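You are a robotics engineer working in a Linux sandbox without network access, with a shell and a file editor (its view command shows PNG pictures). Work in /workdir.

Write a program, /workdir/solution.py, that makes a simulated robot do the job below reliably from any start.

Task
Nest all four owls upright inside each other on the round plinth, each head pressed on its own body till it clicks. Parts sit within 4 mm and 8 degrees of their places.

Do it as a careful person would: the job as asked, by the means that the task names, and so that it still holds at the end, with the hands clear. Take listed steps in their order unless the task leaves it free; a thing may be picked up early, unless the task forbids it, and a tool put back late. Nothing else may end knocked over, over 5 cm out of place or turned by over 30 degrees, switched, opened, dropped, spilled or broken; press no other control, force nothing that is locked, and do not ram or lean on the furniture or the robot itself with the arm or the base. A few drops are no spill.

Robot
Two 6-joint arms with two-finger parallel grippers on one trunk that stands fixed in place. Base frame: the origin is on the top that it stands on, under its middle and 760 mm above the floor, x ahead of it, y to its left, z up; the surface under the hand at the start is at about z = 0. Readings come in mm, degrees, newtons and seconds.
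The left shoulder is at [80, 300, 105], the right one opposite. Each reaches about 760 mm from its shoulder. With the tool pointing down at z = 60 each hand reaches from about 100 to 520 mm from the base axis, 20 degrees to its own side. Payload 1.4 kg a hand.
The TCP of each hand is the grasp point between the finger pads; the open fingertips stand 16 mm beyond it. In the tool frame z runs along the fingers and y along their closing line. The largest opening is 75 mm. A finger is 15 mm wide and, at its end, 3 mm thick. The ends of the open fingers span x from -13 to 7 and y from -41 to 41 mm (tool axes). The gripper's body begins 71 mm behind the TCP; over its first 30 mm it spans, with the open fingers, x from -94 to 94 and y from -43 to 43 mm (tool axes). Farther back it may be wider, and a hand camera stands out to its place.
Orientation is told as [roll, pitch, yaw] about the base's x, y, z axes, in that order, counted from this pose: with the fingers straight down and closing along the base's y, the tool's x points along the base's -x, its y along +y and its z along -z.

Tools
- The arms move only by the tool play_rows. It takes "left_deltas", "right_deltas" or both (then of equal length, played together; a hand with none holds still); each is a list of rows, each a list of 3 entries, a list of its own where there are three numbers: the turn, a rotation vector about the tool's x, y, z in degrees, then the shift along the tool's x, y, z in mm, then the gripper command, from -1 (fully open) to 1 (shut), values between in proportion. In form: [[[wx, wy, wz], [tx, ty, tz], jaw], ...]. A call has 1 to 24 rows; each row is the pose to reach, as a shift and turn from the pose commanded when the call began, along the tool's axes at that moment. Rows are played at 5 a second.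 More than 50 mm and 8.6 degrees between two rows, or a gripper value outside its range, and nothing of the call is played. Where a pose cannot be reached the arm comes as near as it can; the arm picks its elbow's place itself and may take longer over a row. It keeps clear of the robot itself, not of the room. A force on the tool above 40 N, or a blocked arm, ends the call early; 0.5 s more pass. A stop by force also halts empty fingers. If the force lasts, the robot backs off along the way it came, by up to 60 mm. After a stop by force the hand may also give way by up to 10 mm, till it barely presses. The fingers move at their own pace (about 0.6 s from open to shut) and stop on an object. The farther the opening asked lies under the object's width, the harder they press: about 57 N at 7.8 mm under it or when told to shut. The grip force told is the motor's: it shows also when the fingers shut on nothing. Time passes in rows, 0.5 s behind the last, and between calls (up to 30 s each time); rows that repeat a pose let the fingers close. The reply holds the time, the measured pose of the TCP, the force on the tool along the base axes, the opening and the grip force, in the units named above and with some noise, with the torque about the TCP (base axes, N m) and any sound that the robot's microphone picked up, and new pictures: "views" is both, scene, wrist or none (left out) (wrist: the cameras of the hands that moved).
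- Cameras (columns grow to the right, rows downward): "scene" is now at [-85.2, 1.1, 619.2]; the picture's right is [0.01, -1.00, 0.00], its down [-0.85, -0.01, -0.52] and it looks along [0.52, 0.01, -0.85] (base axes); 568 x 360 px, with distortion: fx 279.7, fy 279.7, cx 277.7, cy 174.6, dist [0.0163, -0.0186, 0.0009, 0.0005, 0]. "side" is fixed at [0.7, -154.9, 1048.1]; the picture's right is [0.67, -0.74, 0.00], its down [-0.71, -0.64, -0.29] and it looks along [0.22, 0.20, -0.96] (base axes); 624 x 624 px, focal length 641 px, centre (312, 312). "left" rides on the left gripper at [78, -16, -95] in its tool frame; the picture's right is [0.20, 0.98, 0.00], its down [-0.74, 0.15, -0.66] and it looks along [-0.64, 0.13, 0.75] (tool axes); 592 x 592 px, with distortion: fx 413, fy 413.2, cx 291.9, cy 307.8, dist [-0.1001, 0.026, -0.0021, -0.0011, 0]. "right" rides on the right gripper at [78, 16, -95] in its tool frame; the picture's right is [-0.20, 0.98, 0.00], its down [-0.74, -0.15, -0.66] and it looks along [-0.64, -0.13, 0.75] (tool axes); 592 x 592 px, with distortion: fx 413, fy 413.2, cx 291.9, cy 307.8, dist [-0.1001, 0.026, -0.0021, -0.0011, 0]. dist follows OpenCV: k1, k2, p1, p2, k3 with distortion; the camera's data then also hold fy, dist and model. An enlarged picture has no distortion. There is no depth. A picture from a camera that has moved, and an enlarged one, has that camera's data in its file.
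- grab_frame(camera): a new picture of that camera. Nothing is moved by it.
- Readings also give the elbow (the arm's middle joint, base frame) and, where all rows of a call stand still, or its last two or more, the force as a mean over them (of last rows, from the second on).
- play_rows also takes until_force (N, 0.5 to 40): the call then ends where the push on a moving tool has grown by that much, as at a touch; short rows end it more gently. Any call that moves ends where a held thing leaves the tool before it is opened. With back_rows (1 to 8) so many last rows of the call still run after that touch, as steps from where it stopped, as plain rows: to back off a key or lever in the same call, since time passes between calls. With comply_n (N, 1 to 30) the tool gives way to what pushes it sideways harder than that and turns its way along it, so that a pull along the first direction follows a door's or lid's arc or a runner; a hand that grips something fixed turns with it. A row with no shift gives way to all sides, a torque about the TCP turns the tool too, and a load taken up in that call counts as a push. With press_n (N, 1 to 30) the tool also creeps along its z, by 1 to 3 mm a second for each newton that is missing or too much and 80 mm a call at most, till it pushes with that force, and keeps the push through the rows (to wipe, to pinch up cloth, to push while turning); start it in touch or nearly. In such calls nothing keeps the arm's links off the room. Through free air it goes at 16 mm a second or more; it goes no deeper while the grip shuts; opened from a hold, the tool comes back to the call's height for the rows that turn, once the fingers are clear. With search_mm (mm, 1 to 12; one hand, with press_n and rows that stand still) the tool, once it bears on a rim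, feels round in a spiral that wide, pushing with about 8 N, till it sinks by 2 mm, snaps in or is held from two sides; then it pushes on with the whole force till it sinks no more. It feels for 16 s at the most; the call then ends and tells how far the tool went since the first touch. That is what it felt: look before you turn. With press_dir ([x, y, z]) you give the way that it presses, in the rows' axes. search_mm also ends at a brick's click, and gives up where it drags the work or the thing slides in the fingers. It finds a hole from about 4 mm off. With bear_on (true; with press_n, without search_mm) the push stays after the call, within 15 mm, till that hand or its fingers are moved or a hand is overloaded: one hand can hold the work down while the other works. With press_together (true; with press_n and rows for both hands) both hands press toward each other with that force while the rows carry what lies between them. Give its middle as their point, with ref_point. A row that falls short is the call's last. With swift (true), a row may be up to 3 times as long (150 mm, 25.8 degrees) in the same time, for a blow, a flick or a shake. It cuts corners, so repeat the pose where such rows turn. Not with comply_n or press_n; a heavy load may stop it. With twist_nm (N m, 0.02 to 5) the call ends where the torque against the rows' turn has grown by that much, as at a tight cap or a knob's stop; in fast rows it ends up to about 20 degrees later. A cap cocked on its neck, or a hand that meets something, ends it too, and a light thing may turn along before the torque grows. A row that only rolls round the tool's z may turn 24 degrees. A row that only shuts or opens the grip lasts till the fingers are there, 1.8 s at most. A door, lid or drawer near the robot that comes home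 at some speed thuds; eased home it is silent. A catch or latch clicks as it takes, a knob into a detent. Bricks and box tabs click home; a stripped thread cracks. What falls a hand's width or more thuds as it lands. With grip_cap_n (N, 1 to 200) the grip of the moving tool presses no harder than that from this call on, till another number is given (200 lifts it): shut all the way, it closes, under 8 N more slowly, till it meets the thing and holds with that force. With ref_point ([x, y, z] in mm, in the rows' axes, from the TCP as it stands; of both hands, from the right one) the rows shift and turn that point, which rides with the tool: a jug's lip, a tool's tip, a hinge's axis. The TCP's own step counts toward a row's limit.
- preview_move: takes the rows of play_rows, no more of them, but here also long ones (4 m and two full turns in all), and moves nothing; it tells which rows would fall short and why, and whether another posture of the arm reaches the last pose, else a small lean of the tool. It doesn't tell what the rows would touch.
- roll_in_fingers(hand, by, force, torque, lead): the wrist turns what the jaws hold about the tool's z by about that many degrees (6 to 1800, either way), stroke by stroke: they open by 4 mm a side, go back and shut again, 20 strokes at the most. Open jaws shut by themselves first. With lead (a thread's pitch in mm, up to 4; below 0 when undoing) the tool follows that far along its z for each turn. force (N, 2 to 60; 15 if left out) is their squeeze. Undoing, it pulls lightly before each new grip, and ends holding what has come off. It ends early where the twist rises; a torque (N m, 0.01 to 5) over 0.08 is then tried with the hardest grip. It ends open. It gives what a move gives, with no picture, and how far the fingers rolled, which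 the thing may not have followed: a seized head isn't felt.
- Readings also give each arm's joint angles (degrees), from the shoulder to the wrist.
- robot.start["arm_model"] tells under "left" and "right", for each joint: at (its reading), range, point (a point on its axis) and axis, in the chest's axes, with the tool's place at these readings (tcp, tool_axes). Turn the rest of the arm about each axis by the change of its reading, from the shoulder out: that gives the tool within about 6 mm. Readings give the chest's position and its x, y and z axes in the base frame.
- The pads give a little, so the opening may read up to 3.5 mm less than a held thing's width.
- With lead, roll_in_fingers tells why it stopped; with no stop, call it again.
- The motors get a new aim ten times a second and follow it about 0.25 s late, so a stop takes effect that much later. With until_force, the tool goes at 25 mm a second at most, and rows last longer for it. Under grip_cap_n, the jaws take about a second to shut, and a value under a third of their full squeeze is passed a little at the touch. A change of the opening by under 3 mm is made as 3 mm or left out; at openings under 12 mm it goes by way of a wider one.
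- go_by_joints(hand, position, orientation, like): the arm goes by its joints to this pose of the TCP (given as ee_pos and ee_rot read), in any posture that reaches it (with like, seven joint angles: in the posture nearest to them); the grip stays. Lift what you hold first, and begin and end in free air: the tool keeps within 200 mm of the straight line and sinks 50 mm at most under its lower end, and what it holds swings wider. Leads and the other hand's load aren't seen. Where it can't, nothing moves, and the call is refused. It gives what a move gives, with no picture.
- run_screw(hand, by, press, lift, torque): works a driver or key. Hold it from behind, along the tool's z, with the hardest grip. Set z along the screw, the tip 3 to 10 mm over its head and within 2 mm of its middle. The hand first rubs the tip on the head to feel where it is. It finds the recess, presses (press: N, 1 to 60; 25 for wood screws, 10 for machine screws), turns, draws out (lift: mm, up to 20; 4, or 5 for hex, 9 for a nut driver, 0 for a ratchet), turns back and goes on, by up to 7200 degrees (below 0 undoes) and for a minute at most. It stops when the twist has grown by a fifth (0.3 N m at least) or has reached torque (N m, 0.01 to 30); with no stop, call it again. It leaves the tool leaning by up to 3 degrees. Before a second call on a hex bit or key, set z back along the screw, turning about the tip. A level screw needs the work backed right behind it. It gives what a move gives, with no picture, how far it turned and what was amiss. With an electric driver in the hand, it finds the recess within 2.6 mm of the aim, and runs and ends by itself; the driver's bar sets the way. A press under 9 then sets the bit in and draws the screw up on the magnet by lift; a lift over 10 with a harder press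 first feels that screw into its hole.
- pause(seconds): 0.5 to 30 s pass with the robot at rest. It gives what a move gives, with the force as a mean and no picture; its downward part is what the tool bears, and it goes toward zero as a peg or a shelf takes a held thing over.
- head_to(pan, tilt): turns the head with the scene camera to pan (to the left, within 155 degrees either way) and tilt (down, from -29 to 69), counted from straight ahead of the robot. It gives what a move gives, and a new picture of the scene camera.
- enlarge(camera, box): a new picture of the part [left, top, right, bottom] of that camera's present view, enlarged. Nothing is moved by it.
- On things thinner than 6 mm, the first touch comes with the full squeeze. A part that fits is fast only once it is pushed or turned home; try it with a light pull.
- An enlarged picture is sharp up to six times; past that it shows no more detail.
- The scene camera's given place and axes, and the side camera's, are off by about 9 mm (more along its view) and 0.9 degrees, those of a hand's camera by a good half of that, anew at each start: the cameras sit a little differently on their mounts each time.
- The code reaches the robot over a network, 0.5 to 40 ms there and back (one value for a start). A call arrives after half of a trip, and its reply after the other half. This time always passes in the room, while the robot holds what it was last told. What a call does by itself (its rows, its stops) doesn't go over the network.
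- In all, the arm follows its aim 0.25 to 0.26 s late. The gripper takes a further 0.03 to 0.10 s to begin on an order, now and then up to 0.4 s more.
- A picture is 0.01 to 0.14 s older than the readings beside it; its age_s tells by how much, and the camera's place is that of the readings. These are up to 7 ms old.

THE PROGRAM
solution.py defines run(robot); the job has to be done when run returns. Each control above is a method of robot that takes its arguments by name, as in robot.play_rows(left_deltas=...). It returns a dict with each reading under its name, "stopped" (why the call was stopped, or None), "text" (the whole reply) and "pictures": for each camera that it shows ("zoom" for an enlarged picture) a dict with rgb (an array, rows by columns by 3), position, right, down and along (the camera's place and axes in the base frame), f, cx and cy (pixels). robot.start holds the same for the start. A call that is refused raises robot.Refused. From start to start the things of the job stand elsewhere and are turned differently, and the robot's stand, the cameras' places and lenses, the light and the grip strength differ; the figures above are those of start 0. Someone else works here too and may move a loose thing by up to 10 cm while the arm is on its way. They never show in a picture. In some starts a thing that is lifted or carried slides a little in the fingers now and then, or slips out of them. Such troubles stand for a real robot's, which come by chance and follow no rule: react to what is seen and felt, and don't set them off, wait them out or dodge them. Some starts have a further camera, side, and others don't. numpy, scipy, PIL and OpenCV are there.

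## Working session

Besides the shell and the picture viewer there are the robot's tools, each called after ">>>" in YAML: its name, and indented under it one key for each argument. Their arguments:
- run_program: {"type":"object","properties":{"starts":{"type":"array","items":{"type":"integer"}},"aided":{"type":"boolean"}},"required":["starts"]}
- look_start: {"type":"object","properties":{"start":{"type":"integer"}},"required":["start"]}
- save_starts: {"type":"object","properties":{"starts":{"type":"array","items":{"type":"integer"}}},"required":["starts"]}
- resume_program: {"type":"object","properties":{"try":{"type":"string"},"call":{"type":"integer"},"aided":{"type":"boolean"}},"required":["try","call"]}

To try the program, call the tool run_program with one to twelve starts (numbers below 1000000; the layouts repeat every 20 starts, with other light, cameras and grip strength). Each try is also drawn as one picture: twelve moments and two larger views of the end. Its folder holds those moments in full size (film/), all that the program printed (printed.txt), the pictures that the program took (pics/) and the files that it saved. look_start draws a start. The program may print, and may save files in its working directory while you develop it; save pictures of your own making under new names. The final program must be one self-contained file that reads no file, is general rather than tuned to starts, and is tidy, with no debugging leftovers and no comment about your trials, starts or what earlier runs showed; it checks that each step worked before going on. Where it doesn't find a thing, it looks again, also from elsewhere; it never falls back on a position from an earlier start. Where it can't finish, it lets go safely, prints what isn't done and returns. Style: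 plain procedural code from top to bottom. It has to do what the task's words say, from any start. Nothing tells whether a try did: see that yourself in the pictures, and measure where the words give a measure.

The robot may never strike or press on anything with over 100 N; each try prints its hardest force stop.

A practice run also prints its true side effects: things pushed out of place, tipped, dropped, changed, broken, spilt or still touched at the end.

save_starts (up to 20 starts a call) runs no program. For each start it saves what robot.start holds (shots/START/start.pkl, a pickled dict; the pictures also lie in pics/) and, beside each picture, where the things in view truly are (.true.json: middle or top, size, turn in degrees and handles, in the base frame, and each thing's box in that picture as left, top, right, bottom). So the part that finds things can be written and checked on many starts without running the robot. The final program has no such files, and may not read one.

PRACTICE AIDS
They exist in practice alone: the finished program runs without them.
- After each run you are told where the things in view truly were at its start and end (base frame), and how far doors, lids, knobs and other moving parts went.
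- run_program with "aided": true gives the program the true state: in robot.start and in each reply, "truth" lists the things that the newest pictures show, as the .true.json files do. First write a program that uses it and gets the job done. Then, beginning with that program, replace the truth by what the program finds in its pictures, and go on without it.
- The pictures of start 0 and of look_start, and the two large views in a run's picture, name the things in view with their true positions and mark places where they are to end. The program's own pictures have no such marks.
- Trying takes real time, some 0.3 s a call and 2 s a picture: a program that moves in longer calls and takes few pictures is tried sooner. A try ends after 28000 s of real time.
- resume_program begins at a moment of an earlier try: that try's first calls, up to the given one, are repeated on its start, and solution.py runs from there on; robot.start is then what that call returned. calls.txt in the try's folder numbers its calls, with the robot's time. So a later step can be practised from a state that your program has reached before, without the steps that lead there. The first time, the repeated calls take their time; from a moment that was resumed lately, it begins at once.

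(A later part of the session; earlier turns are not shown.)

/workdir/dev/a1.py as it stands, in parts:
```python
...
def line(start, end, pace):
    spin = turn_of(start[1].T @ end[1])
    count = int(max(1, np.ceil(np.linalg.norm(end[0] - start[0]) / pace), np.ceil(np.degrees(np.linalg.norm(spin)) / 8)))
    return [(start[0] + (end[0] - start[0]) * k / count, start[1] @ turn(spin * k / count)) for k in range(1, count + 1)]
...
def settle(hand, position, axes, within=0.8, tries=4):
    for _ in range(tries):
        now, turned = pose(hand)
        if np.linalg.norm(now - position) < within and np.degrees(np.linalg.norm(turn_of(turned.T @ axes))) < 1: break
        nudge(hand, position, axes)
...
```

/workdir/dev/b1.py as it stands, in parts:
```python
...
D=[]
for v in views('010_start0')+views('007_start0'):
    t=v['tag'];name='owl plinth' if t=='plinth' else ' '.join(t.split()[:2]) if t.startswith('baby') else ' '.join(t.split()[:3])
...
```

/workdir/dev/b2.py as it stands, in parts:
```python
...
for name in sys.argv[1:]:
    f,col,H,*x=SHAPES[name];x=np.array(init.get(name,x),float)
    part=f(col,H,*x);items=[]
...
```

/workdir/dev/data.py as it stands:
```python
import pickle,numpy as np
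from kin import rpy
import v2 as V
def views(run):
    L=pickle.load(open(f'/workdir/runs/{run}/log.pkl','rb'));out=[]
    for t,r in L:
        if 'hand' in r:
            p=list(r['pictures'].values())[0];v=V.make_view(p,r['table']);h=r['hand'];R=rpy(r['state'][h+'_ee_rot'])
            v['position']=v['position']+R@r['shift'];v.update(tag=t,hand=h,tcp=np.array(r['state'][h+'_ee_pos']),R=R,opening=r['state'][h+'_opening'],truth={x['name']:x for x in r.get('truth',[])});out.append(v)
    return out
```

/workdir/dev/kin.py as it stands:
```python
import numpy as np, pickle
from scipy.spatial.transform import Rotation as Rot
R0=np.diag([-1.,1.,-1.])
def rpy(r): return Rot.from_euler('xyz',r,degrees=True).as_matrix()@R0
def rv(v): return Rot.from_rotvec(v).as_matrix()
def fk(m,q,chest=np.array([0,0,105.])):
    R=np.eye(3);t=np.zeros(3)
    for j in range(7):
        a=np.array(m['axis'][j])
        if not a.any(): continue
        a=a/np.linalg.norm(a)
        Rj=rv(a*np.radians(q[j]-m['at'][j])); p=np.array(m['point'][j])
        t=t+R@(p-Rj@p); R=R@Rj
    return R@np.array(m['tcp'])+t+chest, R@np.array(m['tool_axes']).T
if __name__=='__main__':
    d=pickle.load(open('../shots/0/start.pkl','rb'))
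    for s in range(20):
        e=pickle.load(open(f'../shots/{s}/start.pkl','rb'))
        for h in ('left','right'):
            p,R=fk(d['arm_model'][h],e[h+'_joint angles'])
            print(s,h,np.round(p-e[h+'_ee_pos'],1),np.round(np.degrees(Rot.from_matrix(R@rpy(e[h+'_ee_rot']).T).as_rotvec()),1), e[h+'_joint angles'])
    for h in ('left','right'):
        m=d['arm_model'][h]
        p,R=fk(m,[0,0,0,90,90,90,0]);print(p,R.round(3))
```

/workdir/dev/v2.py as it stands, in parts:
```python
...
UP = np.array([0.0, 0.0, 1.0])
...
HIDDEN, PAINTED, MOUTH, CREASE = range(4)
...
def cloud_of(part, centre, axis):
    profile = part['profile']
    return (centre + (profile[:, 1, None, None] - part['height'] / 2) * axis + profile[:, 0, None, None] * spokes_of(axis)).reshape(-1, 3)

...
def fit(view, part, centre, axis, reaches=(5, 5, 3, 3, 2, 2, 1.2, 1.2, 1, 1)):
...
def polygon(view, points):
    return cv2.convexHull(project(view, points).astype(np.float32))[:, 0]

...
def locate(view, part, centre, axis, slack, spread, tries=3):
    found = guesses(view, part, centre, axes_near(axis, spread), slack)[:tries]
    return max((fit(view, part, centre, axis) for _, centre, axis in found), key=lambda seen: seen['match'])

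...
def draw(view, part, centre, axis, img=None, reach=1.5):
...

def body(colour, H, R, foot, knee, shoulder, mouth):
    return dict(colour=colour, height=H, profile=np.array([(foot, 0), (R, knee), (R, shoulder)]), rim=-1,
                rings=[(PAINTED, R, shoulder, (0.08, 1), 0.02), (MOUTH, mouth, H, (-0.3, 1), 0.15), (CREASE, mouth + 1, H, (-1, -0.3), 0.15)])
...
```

View /tmp/a.png

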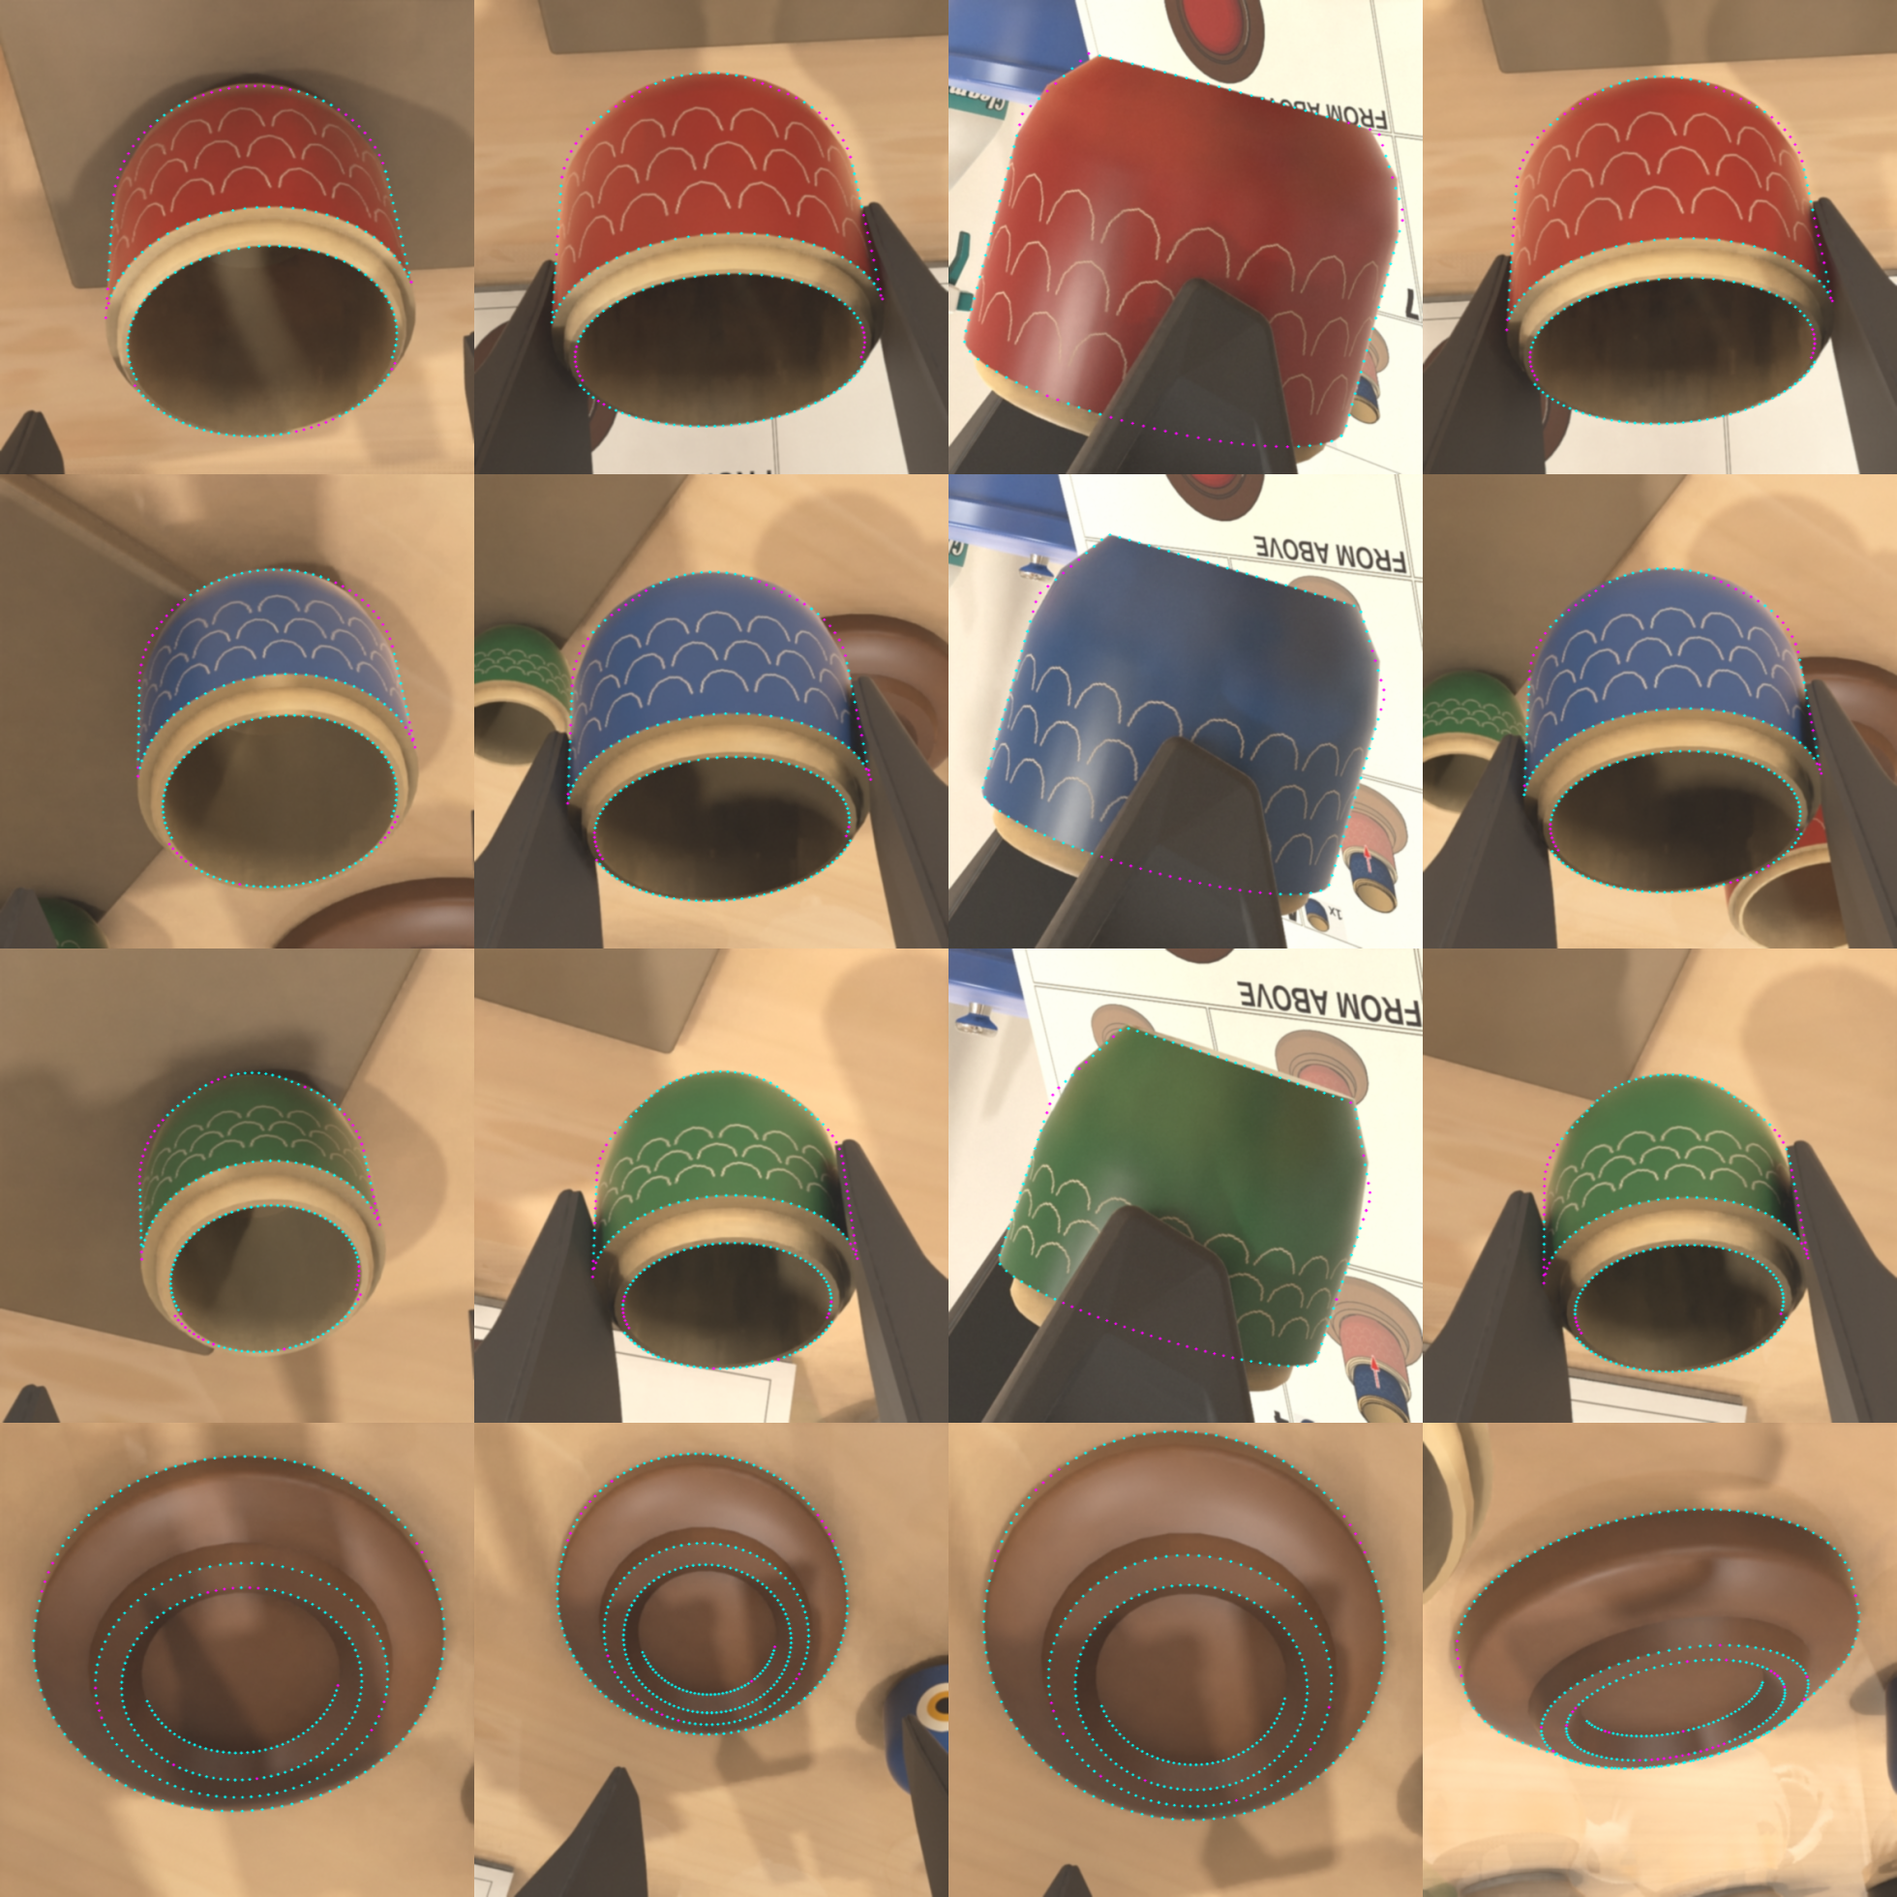

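```bash
cd /workdir/dev; python - <<'EOF'
s=open('v2.py').read()
a=s.index('def body(')
s=s[:a]+'''def body(colour, H, R, foot, r1, h1, knee, shoulder, mouth, top):
    return dict(colour=colour, height=H, profile=np.array([(foot, 0), (r1, h1), (R, knee), (R, shoulder)]), rim=-1,
                rings=[(PAINTED, R, shoulder, (0.08, 1), 0.02), (MOUTH, mouth, H, (0.1, 1), 0.15), (CREASE, top, H, (-1, -0.3), 0.15)])
def head(colour, H, R, dome, power=2):
    t = np.radians([0, 12, 24, 36, 48, 60, 72, 82, 89])
    prof = [(R, 0)] + [(R * np.cos(x) ** (2 / power), H - dome + dome * np.sin(x) ** (2 / power)) for x in t]
    return dict(colour=colour, height=H, profile=np.array(prof), rim=0, rings=[(PAINTED, R, 0, (0.08, 1), -0.02), (MOUTH, R - 2, 0, (-1, 1), -0.15)])
def baby(colour, H, R, foot, r1, h1, knee, dome):
    part = head(colour, H, R, dome)
    return dict(colour=colour, height=H, profile=np.vstack([(foot, 0), (r1, h1), (R, knee), part['profile'][1:]]), rings=[])
def plinth(colour, H, R, h1, r2, h2, ring, recess, floor, r3, h3):
    return dict(colour=colour, height=H, profile=np.array([(R, 0), (R, h1), (r2, h2), (ring, H)]),
                rings=[(CREASE, ring, H, (-1, 1), 0.1), (CREASE, recess, H, (-1, 1), 0.1), (CREASE, floor, 13, (-1, -0.2), 0.1), (CREASE, r3, h3, (0, 1), 0.1)])
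SHAPES = {'large owl body': (body, 'red', 48, 29, 22, 27, 6, 13, 44, 25, 26), 'medium owl body': (body, 'blue', 40, 23.5, 17.2, 21.5, 6, 13, 36, 19.5, 20.5), 'small owl body': (body, 'green', 32, 18, 13, 16.3, 5, 13, 28, 14, 15),
          'large owl head': (head, 'red', 54, 29, 26.1), 'medium owl head': (head, 'blue', 44, 23.5, 21.15), 'small owl head': (head, 'green', 34, 18, 16.2),
          'baby owl': (baby, 'yellow', 44, 12.5, 9, 11.4, 5, 12, 11.25), 'owl plinth': (plinth, 'brown', 18, 48, 6.6, 47, 8.5, 33, 27.1, 22.8, 35, 13)}
PARTS = {name: shape[0](*shape[1:]) for name, shape in SHAPES.items()}
'''
open('v2.py','w').write(s)
s=open('b2.py').read()
s=s.replace("init.get(name,x)","x")
open('b2.py','w').write(s)
EOF
python b2.py 'large owl body' 'medium owl body' 'small owl body' 'baby owl' 'owl plinth' | sed 's/np.float64//g'
```

```text
large owl body [28.91 20.89 26.57  6.02 14.09 43.99 24.8  25.91] 8 med 0.02 [(0.89), (0.92), (0.94), (0.83), (0.91), (0.92), (0.84), (0.93)]
medium owl body [23.46 17.06 21.6   5.96 14.05 36.08 19.33 19.37] 8 med 0.017 [(0.9), (0.94), (0.89), (0.84), (0.9), (0.94), (0.78), (0.88)]
small owl body [18.04 13.17 16.62  5.98 14.19 28.1  13.88 13.92] 8 med 0.02 [(0.89), (0.9), (0.78), (0.83), (0.92), (0.94), (0.81), (0.8)]
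baby owl [12.47  9.13 11.51  5.82 13.39 11.31] 9 med 0.019 [(1.0), (1.0), (0.87), (0.7), (0.76), (1.0), (1.0), (0.94), (0.88)]
owl plinth [48.    6.25 47.45  7.97 32.97 27.14 22.76 34.99 13.  ] 8 med 0.029 [(0.91), (0.92), (0.91), (0.9), (0.88), (0.9), (0.9), (0.91)]
```

```bash
cd /workdir/dev; cat > j5.py <<'EOF'
import pickle,numpy as np,cv2
R=[]
for f in ('006_start0','006_start11'):
    for h,strat,it,qg,qs,q,q1 in pickle.load(open(f'../runs/{f}/settle.pkl','rb')):
        if len(qs)==1: R.append((qs[0]-q,q1-q,(0,0,255) if f=='006_start0' else (255,0,0)))
for h,qc0,q0,qs,q1,F in pickle.load(open('/tmp/w/j.pkl','rb')):
    if len(qs)==1 and abs(F[2])<3: R.append((qs[0]-q0,q1-q0,(0,150,0)))
img=np.full((1000,1500,3),255,np.uint8)
for j in range(6):
    ox,oy=250+500*(j%3),250+500*(j//3);s=110
    for g in np.arange(-2,2.1,0.5):
        cv2.line(img,(int(ox+g*s),oy-220),(int(ox+g*s),oy+220),(225,225,225) if g else (0,0,0));cv2.line(img,(ox-220,int(oy+g*s)),(ox+220,int(oy+g*s)),(225,225,225) if g else (0,0,0))
    cv2.line(img,(ox-220,oy+220),(ox+220,oy-220),(180,180,180));cv2.putText(img,'J%d'%(j+1),(ox-220,oy-200),0,0.7,(0,0,0),2)
    for a,b,c in R:
        if abs(a[j])<2.1: cv2.circle(img,(int(ox+a[j]*s),int(oy-b[j]*s)),2,c,-1)
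cv2.imwrite('/tmp/a.png',img)
EOF
python j5.py
```

```text
(no output)
```

View /tmp/a.png

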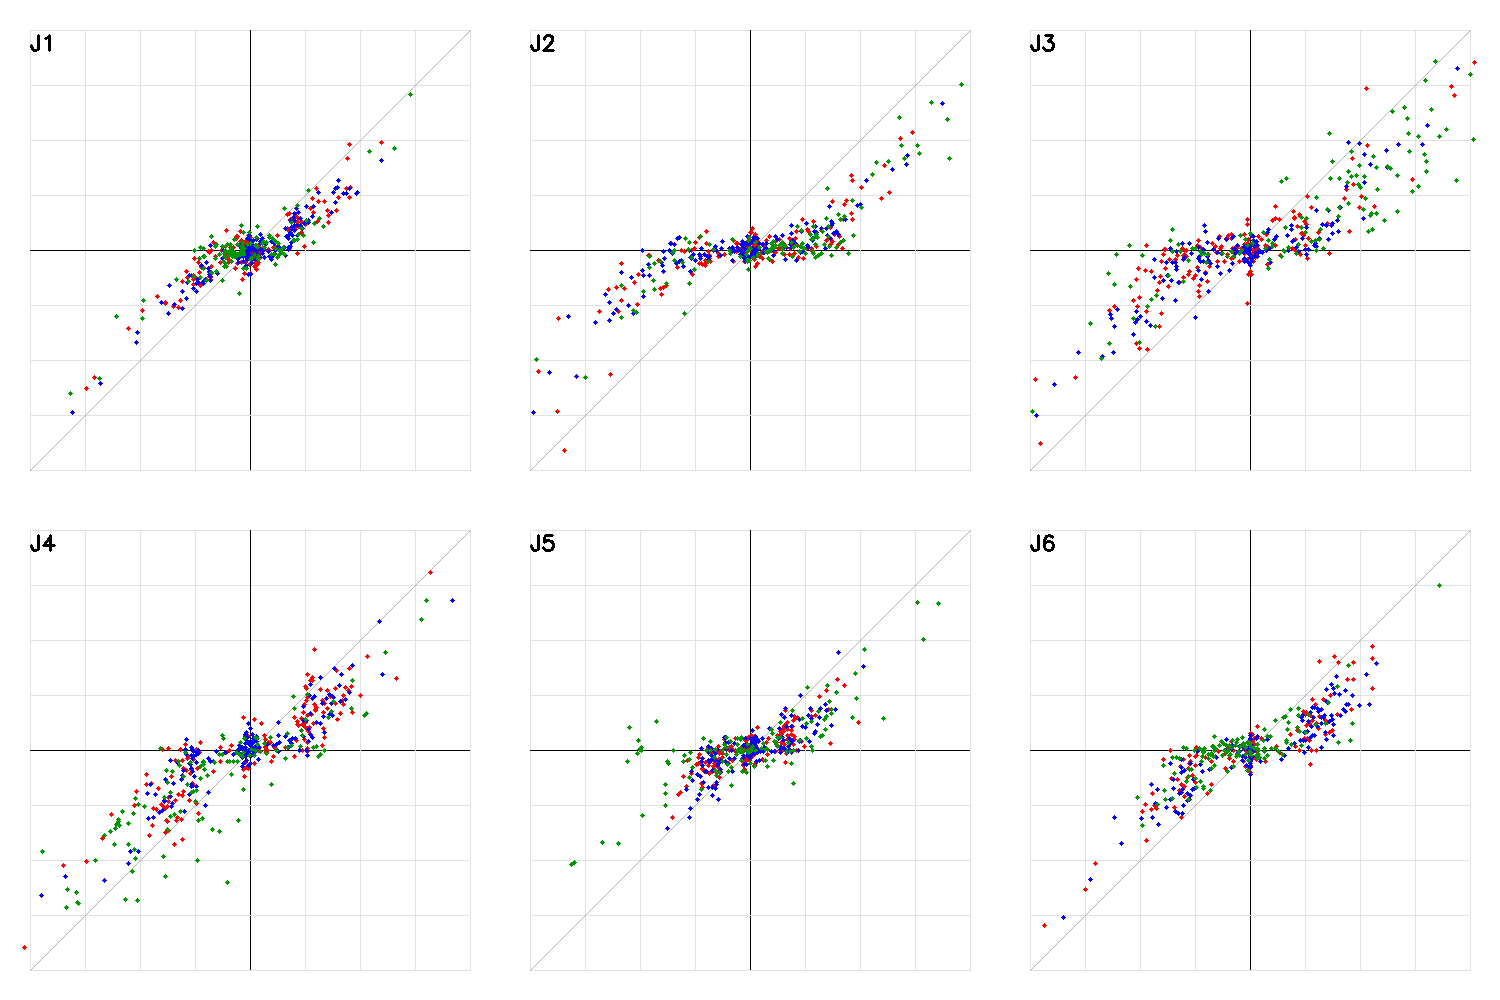

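```bash
cd /workdir/dev; python - <<'EOF'
s=open('v2.py').read()
a=s.index('def body(')
s=s[:a]+'''def dome(R, H):
    return [(R * np.cos(x), H - 0.9 * R * (1 - np.sin(x))) for x in np.radians([0, 12, 24, 36, 48, 60, 72, 82, 89])]
def foot(R):
    return [(0.73 * R, 0), (0.92 * R, 6), (R, 14)]
def body(colour, R, H):
    return dict(colour=colour, height=H, radius=R, profile=np.array(foot(R) + [(R, H - 4)]), rim=-1,
                rings=[(PAINTED, R, H - 4, (0.08, 1), 0.02), (MOUTH, R - 4.15, H, (0.1, 1), 0.15), (CREASE, R - 4.1, H, (-1, -0.3), 0.15)])
def head(colour, R, H):
    return dict(colour=colour, height=H, radius=R, profile=np.array([(R, 0)] + dome(R, H)), rim=0, rings=[(PAINTED, R, 0, (0.08, 1), -0.02), (MOUTH, R - 2, 0, (-1, 1), -0.15)])
PARTS = {'large owl body': body('red', 29, 48), 'medium owl body': body('blue', 23.5, 40), 'small owl body': body('green', 18, 32),
         'large owl head': head('red', 29, 54), 'medium owl head': head('blue', 23.5, 44), 'small owl head': head('green', 18, 34),
         'baby owl': dict(colour='yellow', height=44, radius=12.5, profile=np.array(foot(12.5) + dome(12.5, 44)), rings=[]),
         'owl plinth': dict(colour='brown', height=18, radius=48, profile=np.array([(48, 0), (48, 6.3), (47.4, 8), (33, 18)]),
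                rings=[(CREASE, 33, 18, (-1, 1), 0.1), (CREASE, 27.1, 18, (-1, 1), 0.1), (CREASE, 22.8, 13, (-1, -0.2), 0.1), (CREASE, 35, 13, (0, 1), 0.1)])}
'''
open('v2.py','w').write(s)
EOF
cat > b3.py <<'EOF'
from data import *; from v2 import *; from mont import mont
np.set_printoptions(suppress=True,precision=2,linewidth=200)
GRIP = {'large owl body': 30, 'medium owl body': 28, 'small owl body': 22, 'baby owl': 29, 'small owl head': 17, 'medium owl head': 20, 'large owl head': 22}
ims=[]
for v in views('007_start0'):
    t=v['tag']
    if not t.endswith(('held','over')): continue
    name=t[:-5];part=PARTS[name];R=v['R'];ax=R@np.array([-0.31,0,-0.95])
    f=fit(v,part,v['tcp']+R@[1,0,12]-ax*(GRIP[name]-part['height']/2),ax,(8,8,5,5,3,3,2,2,1.2,1.2,1,1))
    s='%-22s'%t+str(R.T@(f['centre']-v['tcp']))+str(np.degrees(R.T@f['axis'])[:2])+' %.2f'%f['match']
    img=draw(v,part,f['centre'],f['axis'])
    if t.endswith('over'):
        base='owl plinth' if name=='large owl body' else 'large owl body'
        cv2.fillConvexPoly(v['open'],np.round(polygon(v,cloud_of(part,f['centre'],f['axis']))).astype(np.int32),0)
        g=locate(v,PARTS[base],np.array([309,-4,4 if base=='owl plinth' else 34]) if v['hand']=='right' else np.array([302,0,41]),UP,12,0)
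        s+=' nest '+str(g['centre'])+str(np.degrees(g['axis'])[:2])+' %.2f'%g['match']
        if name in v['truth'] and base in v['truth']: s+=' d %.1f true %.1f'%(np.linalg.norm(f['centre']-g['centre']),np.linalg.norm(np.subtract(v['truth'][name]['centre'],v['truth'][base]['centre'])))
    print(s)
EOF
python b3.py
```

```text
large owl body held   [-0.14  0.36 17.71][-17.96  -0.45] 0.88
large owl body over   [-0.09  0.27 17.83][-18.1   -0.47] 0.87 nest [309.99  -5.46   4.77][0.11 4.95] 0.87 d 74.6 true 74.3
large owl body over   [ 0.34  0.09 17.94][-18.09  -0.41] 0.88 nest [309.49  -3.75   5.12][0.24 5.15] 0.93 d 37.1 true 36.0
large owl body over   [ 0.21 -0.07 17.62][-18.12  -0.38] 0.88 nest [308.79  -3.04   5.61][0.26 5.07] 0.95 d 34.3 true 33.5
large owl body over   [ 0.02  0.28 17.89][-18.01  -0.39] 0.89 nest [308.67  -2.79   5.41][0.3  5.09] 0.95 d 33.7 true 33.5
medium owl body held  [ 0.16  0.03 20.86][-16.84  -0.25] 0.88
medium owl body over  [-0.38  0.49 21.11][-16.73  -0.17] 0.87 nest [312.91  -6.71  37.15][-6.15  2.16] 0.96 d 74.7 true 75.3
medium owl body over  [ 0.17  0.2  20.81][-17.    -0.37] 0.88 nest [313.72  -5.53  35.26][-6.23  2.44] 0.93 d 57.1 true 57.2
medium owl body over  [ 0.45  0.33 20.82][-17.12  -0.24] 0.89 nest [313.48  -4.23  35.56][-6.2   2.41] 0.91 d 45.5 true 45.1
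medium owl body over  [-0.27 -0.16 20.9 ][-15.98  -0.08] 0.69 nest [317.42  -0.31  37.16][-0.01  8.12] 0.89 d 27.4 true 26.1
small owl body held   [-3.15  0.18 18.63][-14.07   0.86] 0.80
small owl body over   [-3.72 -0.04 18.87][-14.05   0.86] 0.79 nest [311.59  -8.26  33.95][0.04 5.25] 0.93 d 74.8 true 74.1
small owl body over   [-2.89  0.24 18.58][-14.35   0.88] 0.80 nest [310.45  -5.86  34.65][0.49 4.94] 0.93 d 44.7 true 44.2
small owl body over   [-3.12  0.14 18.21][-14.31   0.86] 0.79 nest [310.64  -5.63  34.55][0.43 5.08] 0.93 d 43.8 true 42.5
small owl body over   [-4.55 -0.56 18.59][-5.34  1.93] 0.64 nest [311.88  -1.17  36.53][ 7.92 11.57] 0.83 d 27.2 true 26.0
baby owl held         [-0.37  0.06 16.21][-14.02   0.35] 0.88
baby owl over         [-1.25 -0.31 16.96][-14.63  -0.03] 0.82 nest [307.9   -9.72  36.31][0.72 4.75] 0.97 d 88.8 true 90.1
baby owl over         [-1.05 -0.05 16.73][-14.78   0.02] 0.82 nest [310.9   -7.74  32.39][0.33 5.17] 0.95 d 65.3 true 66.6
baby owl over         [-6.46 -1.26 24.24][-25.61  -1.87] 0.52 nest [309.36  -6.51  34.1 ][0.58 4.86] 0.96 d 46.4 true 53.1
baby owl over         [-3.32 -0.83 20.51][-19.31  -1.62] 0.47 nest [310.29  -3.49  29.5 ][0.05 5.43] 0.87 d 37.1 true 40.6
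small owl head held   [ 0.18 -0.25 10.05][-17.98   0.52] 0.93
small owl head over   [-0.1  -0.55 10.19][-16.62   0.44] 0.88 nest [301.36  -0.54  41.79][-1.07  0.56] 0.90 d 90.2 true 90.3
small owl head over   [-0.35 -0.23 10.29][-17.52   0.81] 0.90 nest [302.53   0.07  41.77][-0.96  0.64] 0.90 d 68.5 true 68.4
small owl head over   [ 0.09 -0.02 10.26][-17.92   0.59] 0.87 nest [302.49   0.81  42.  ][-1.07  0.45] 0.90 d 62.5 true 62.3
small owl head over   [-0.55 -0.36 10.12][-28.64  -1.54] 0.86 nest [302.76   1.35  42.44][-0.9   0.44] 0.84 d 58.4 true 59.2
medium owl head held  [ 2.13 -0.31  8.87][-17.46   0.1 ] 0.92
medium owl head over  [ 2.12 -0.17  8.27][-16.97  -0.07] 0.91 nest [303.91  -0.21  41.01][-1.46  0.96] 0.91 d 110.5 true 111.1
medium owl head over  [ 1.91 -0.38  8.37][-17.1   -0.15] 0.94 nest [302.27   0.08  41.05][-0.98  0.87] 0.90 d 86.2 true 86.0
medium owl head over  [ 2.01 -0.36  8.79][-17.31   0.03] 0.95 nest [303.64   0.92  41.05][-1.14  1.11] 0.91 d 78.3 true 79.0
medium owl head over  [ 1.9  -0.34  8.4 ][-19.27   0.27] 0.91 nest [302.92   1.22  40.64][-1.21  1.12] 0.92 d 62.1 true 63.0
large owl head held   [ 4.03 -0.18  5.1 ][-18.15   1.07] 0.86
large owl head over   [4.35 0.11 4.88][-17.7    1.06] 0.87 nest [304.79   0.77  49.1 ][-6.73  3.36] 0.49 d 119.8 true 128.2
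large owl head over   [ 4.69 -0.15  4.67][-17.77   0.94] 0.89 nest [303.89  -0.06  41.29][-1.71  0.94] 0.74 d 103.5 true 104.0
large owl head over   [ 4.32 -0.49  4.89][-17.88   1.04] 0.92 nest [304.11  -0.38  41.91][-1.78  0.88] 0.78 d 100.1 true 100.1
large owl head over   [3.08 0.07 5.47][-32.65   2.8 ] 0.87 nest [305.31   2.13  41.27][-2.15  0.35] 0.86 d 77.1 true 78.0
```

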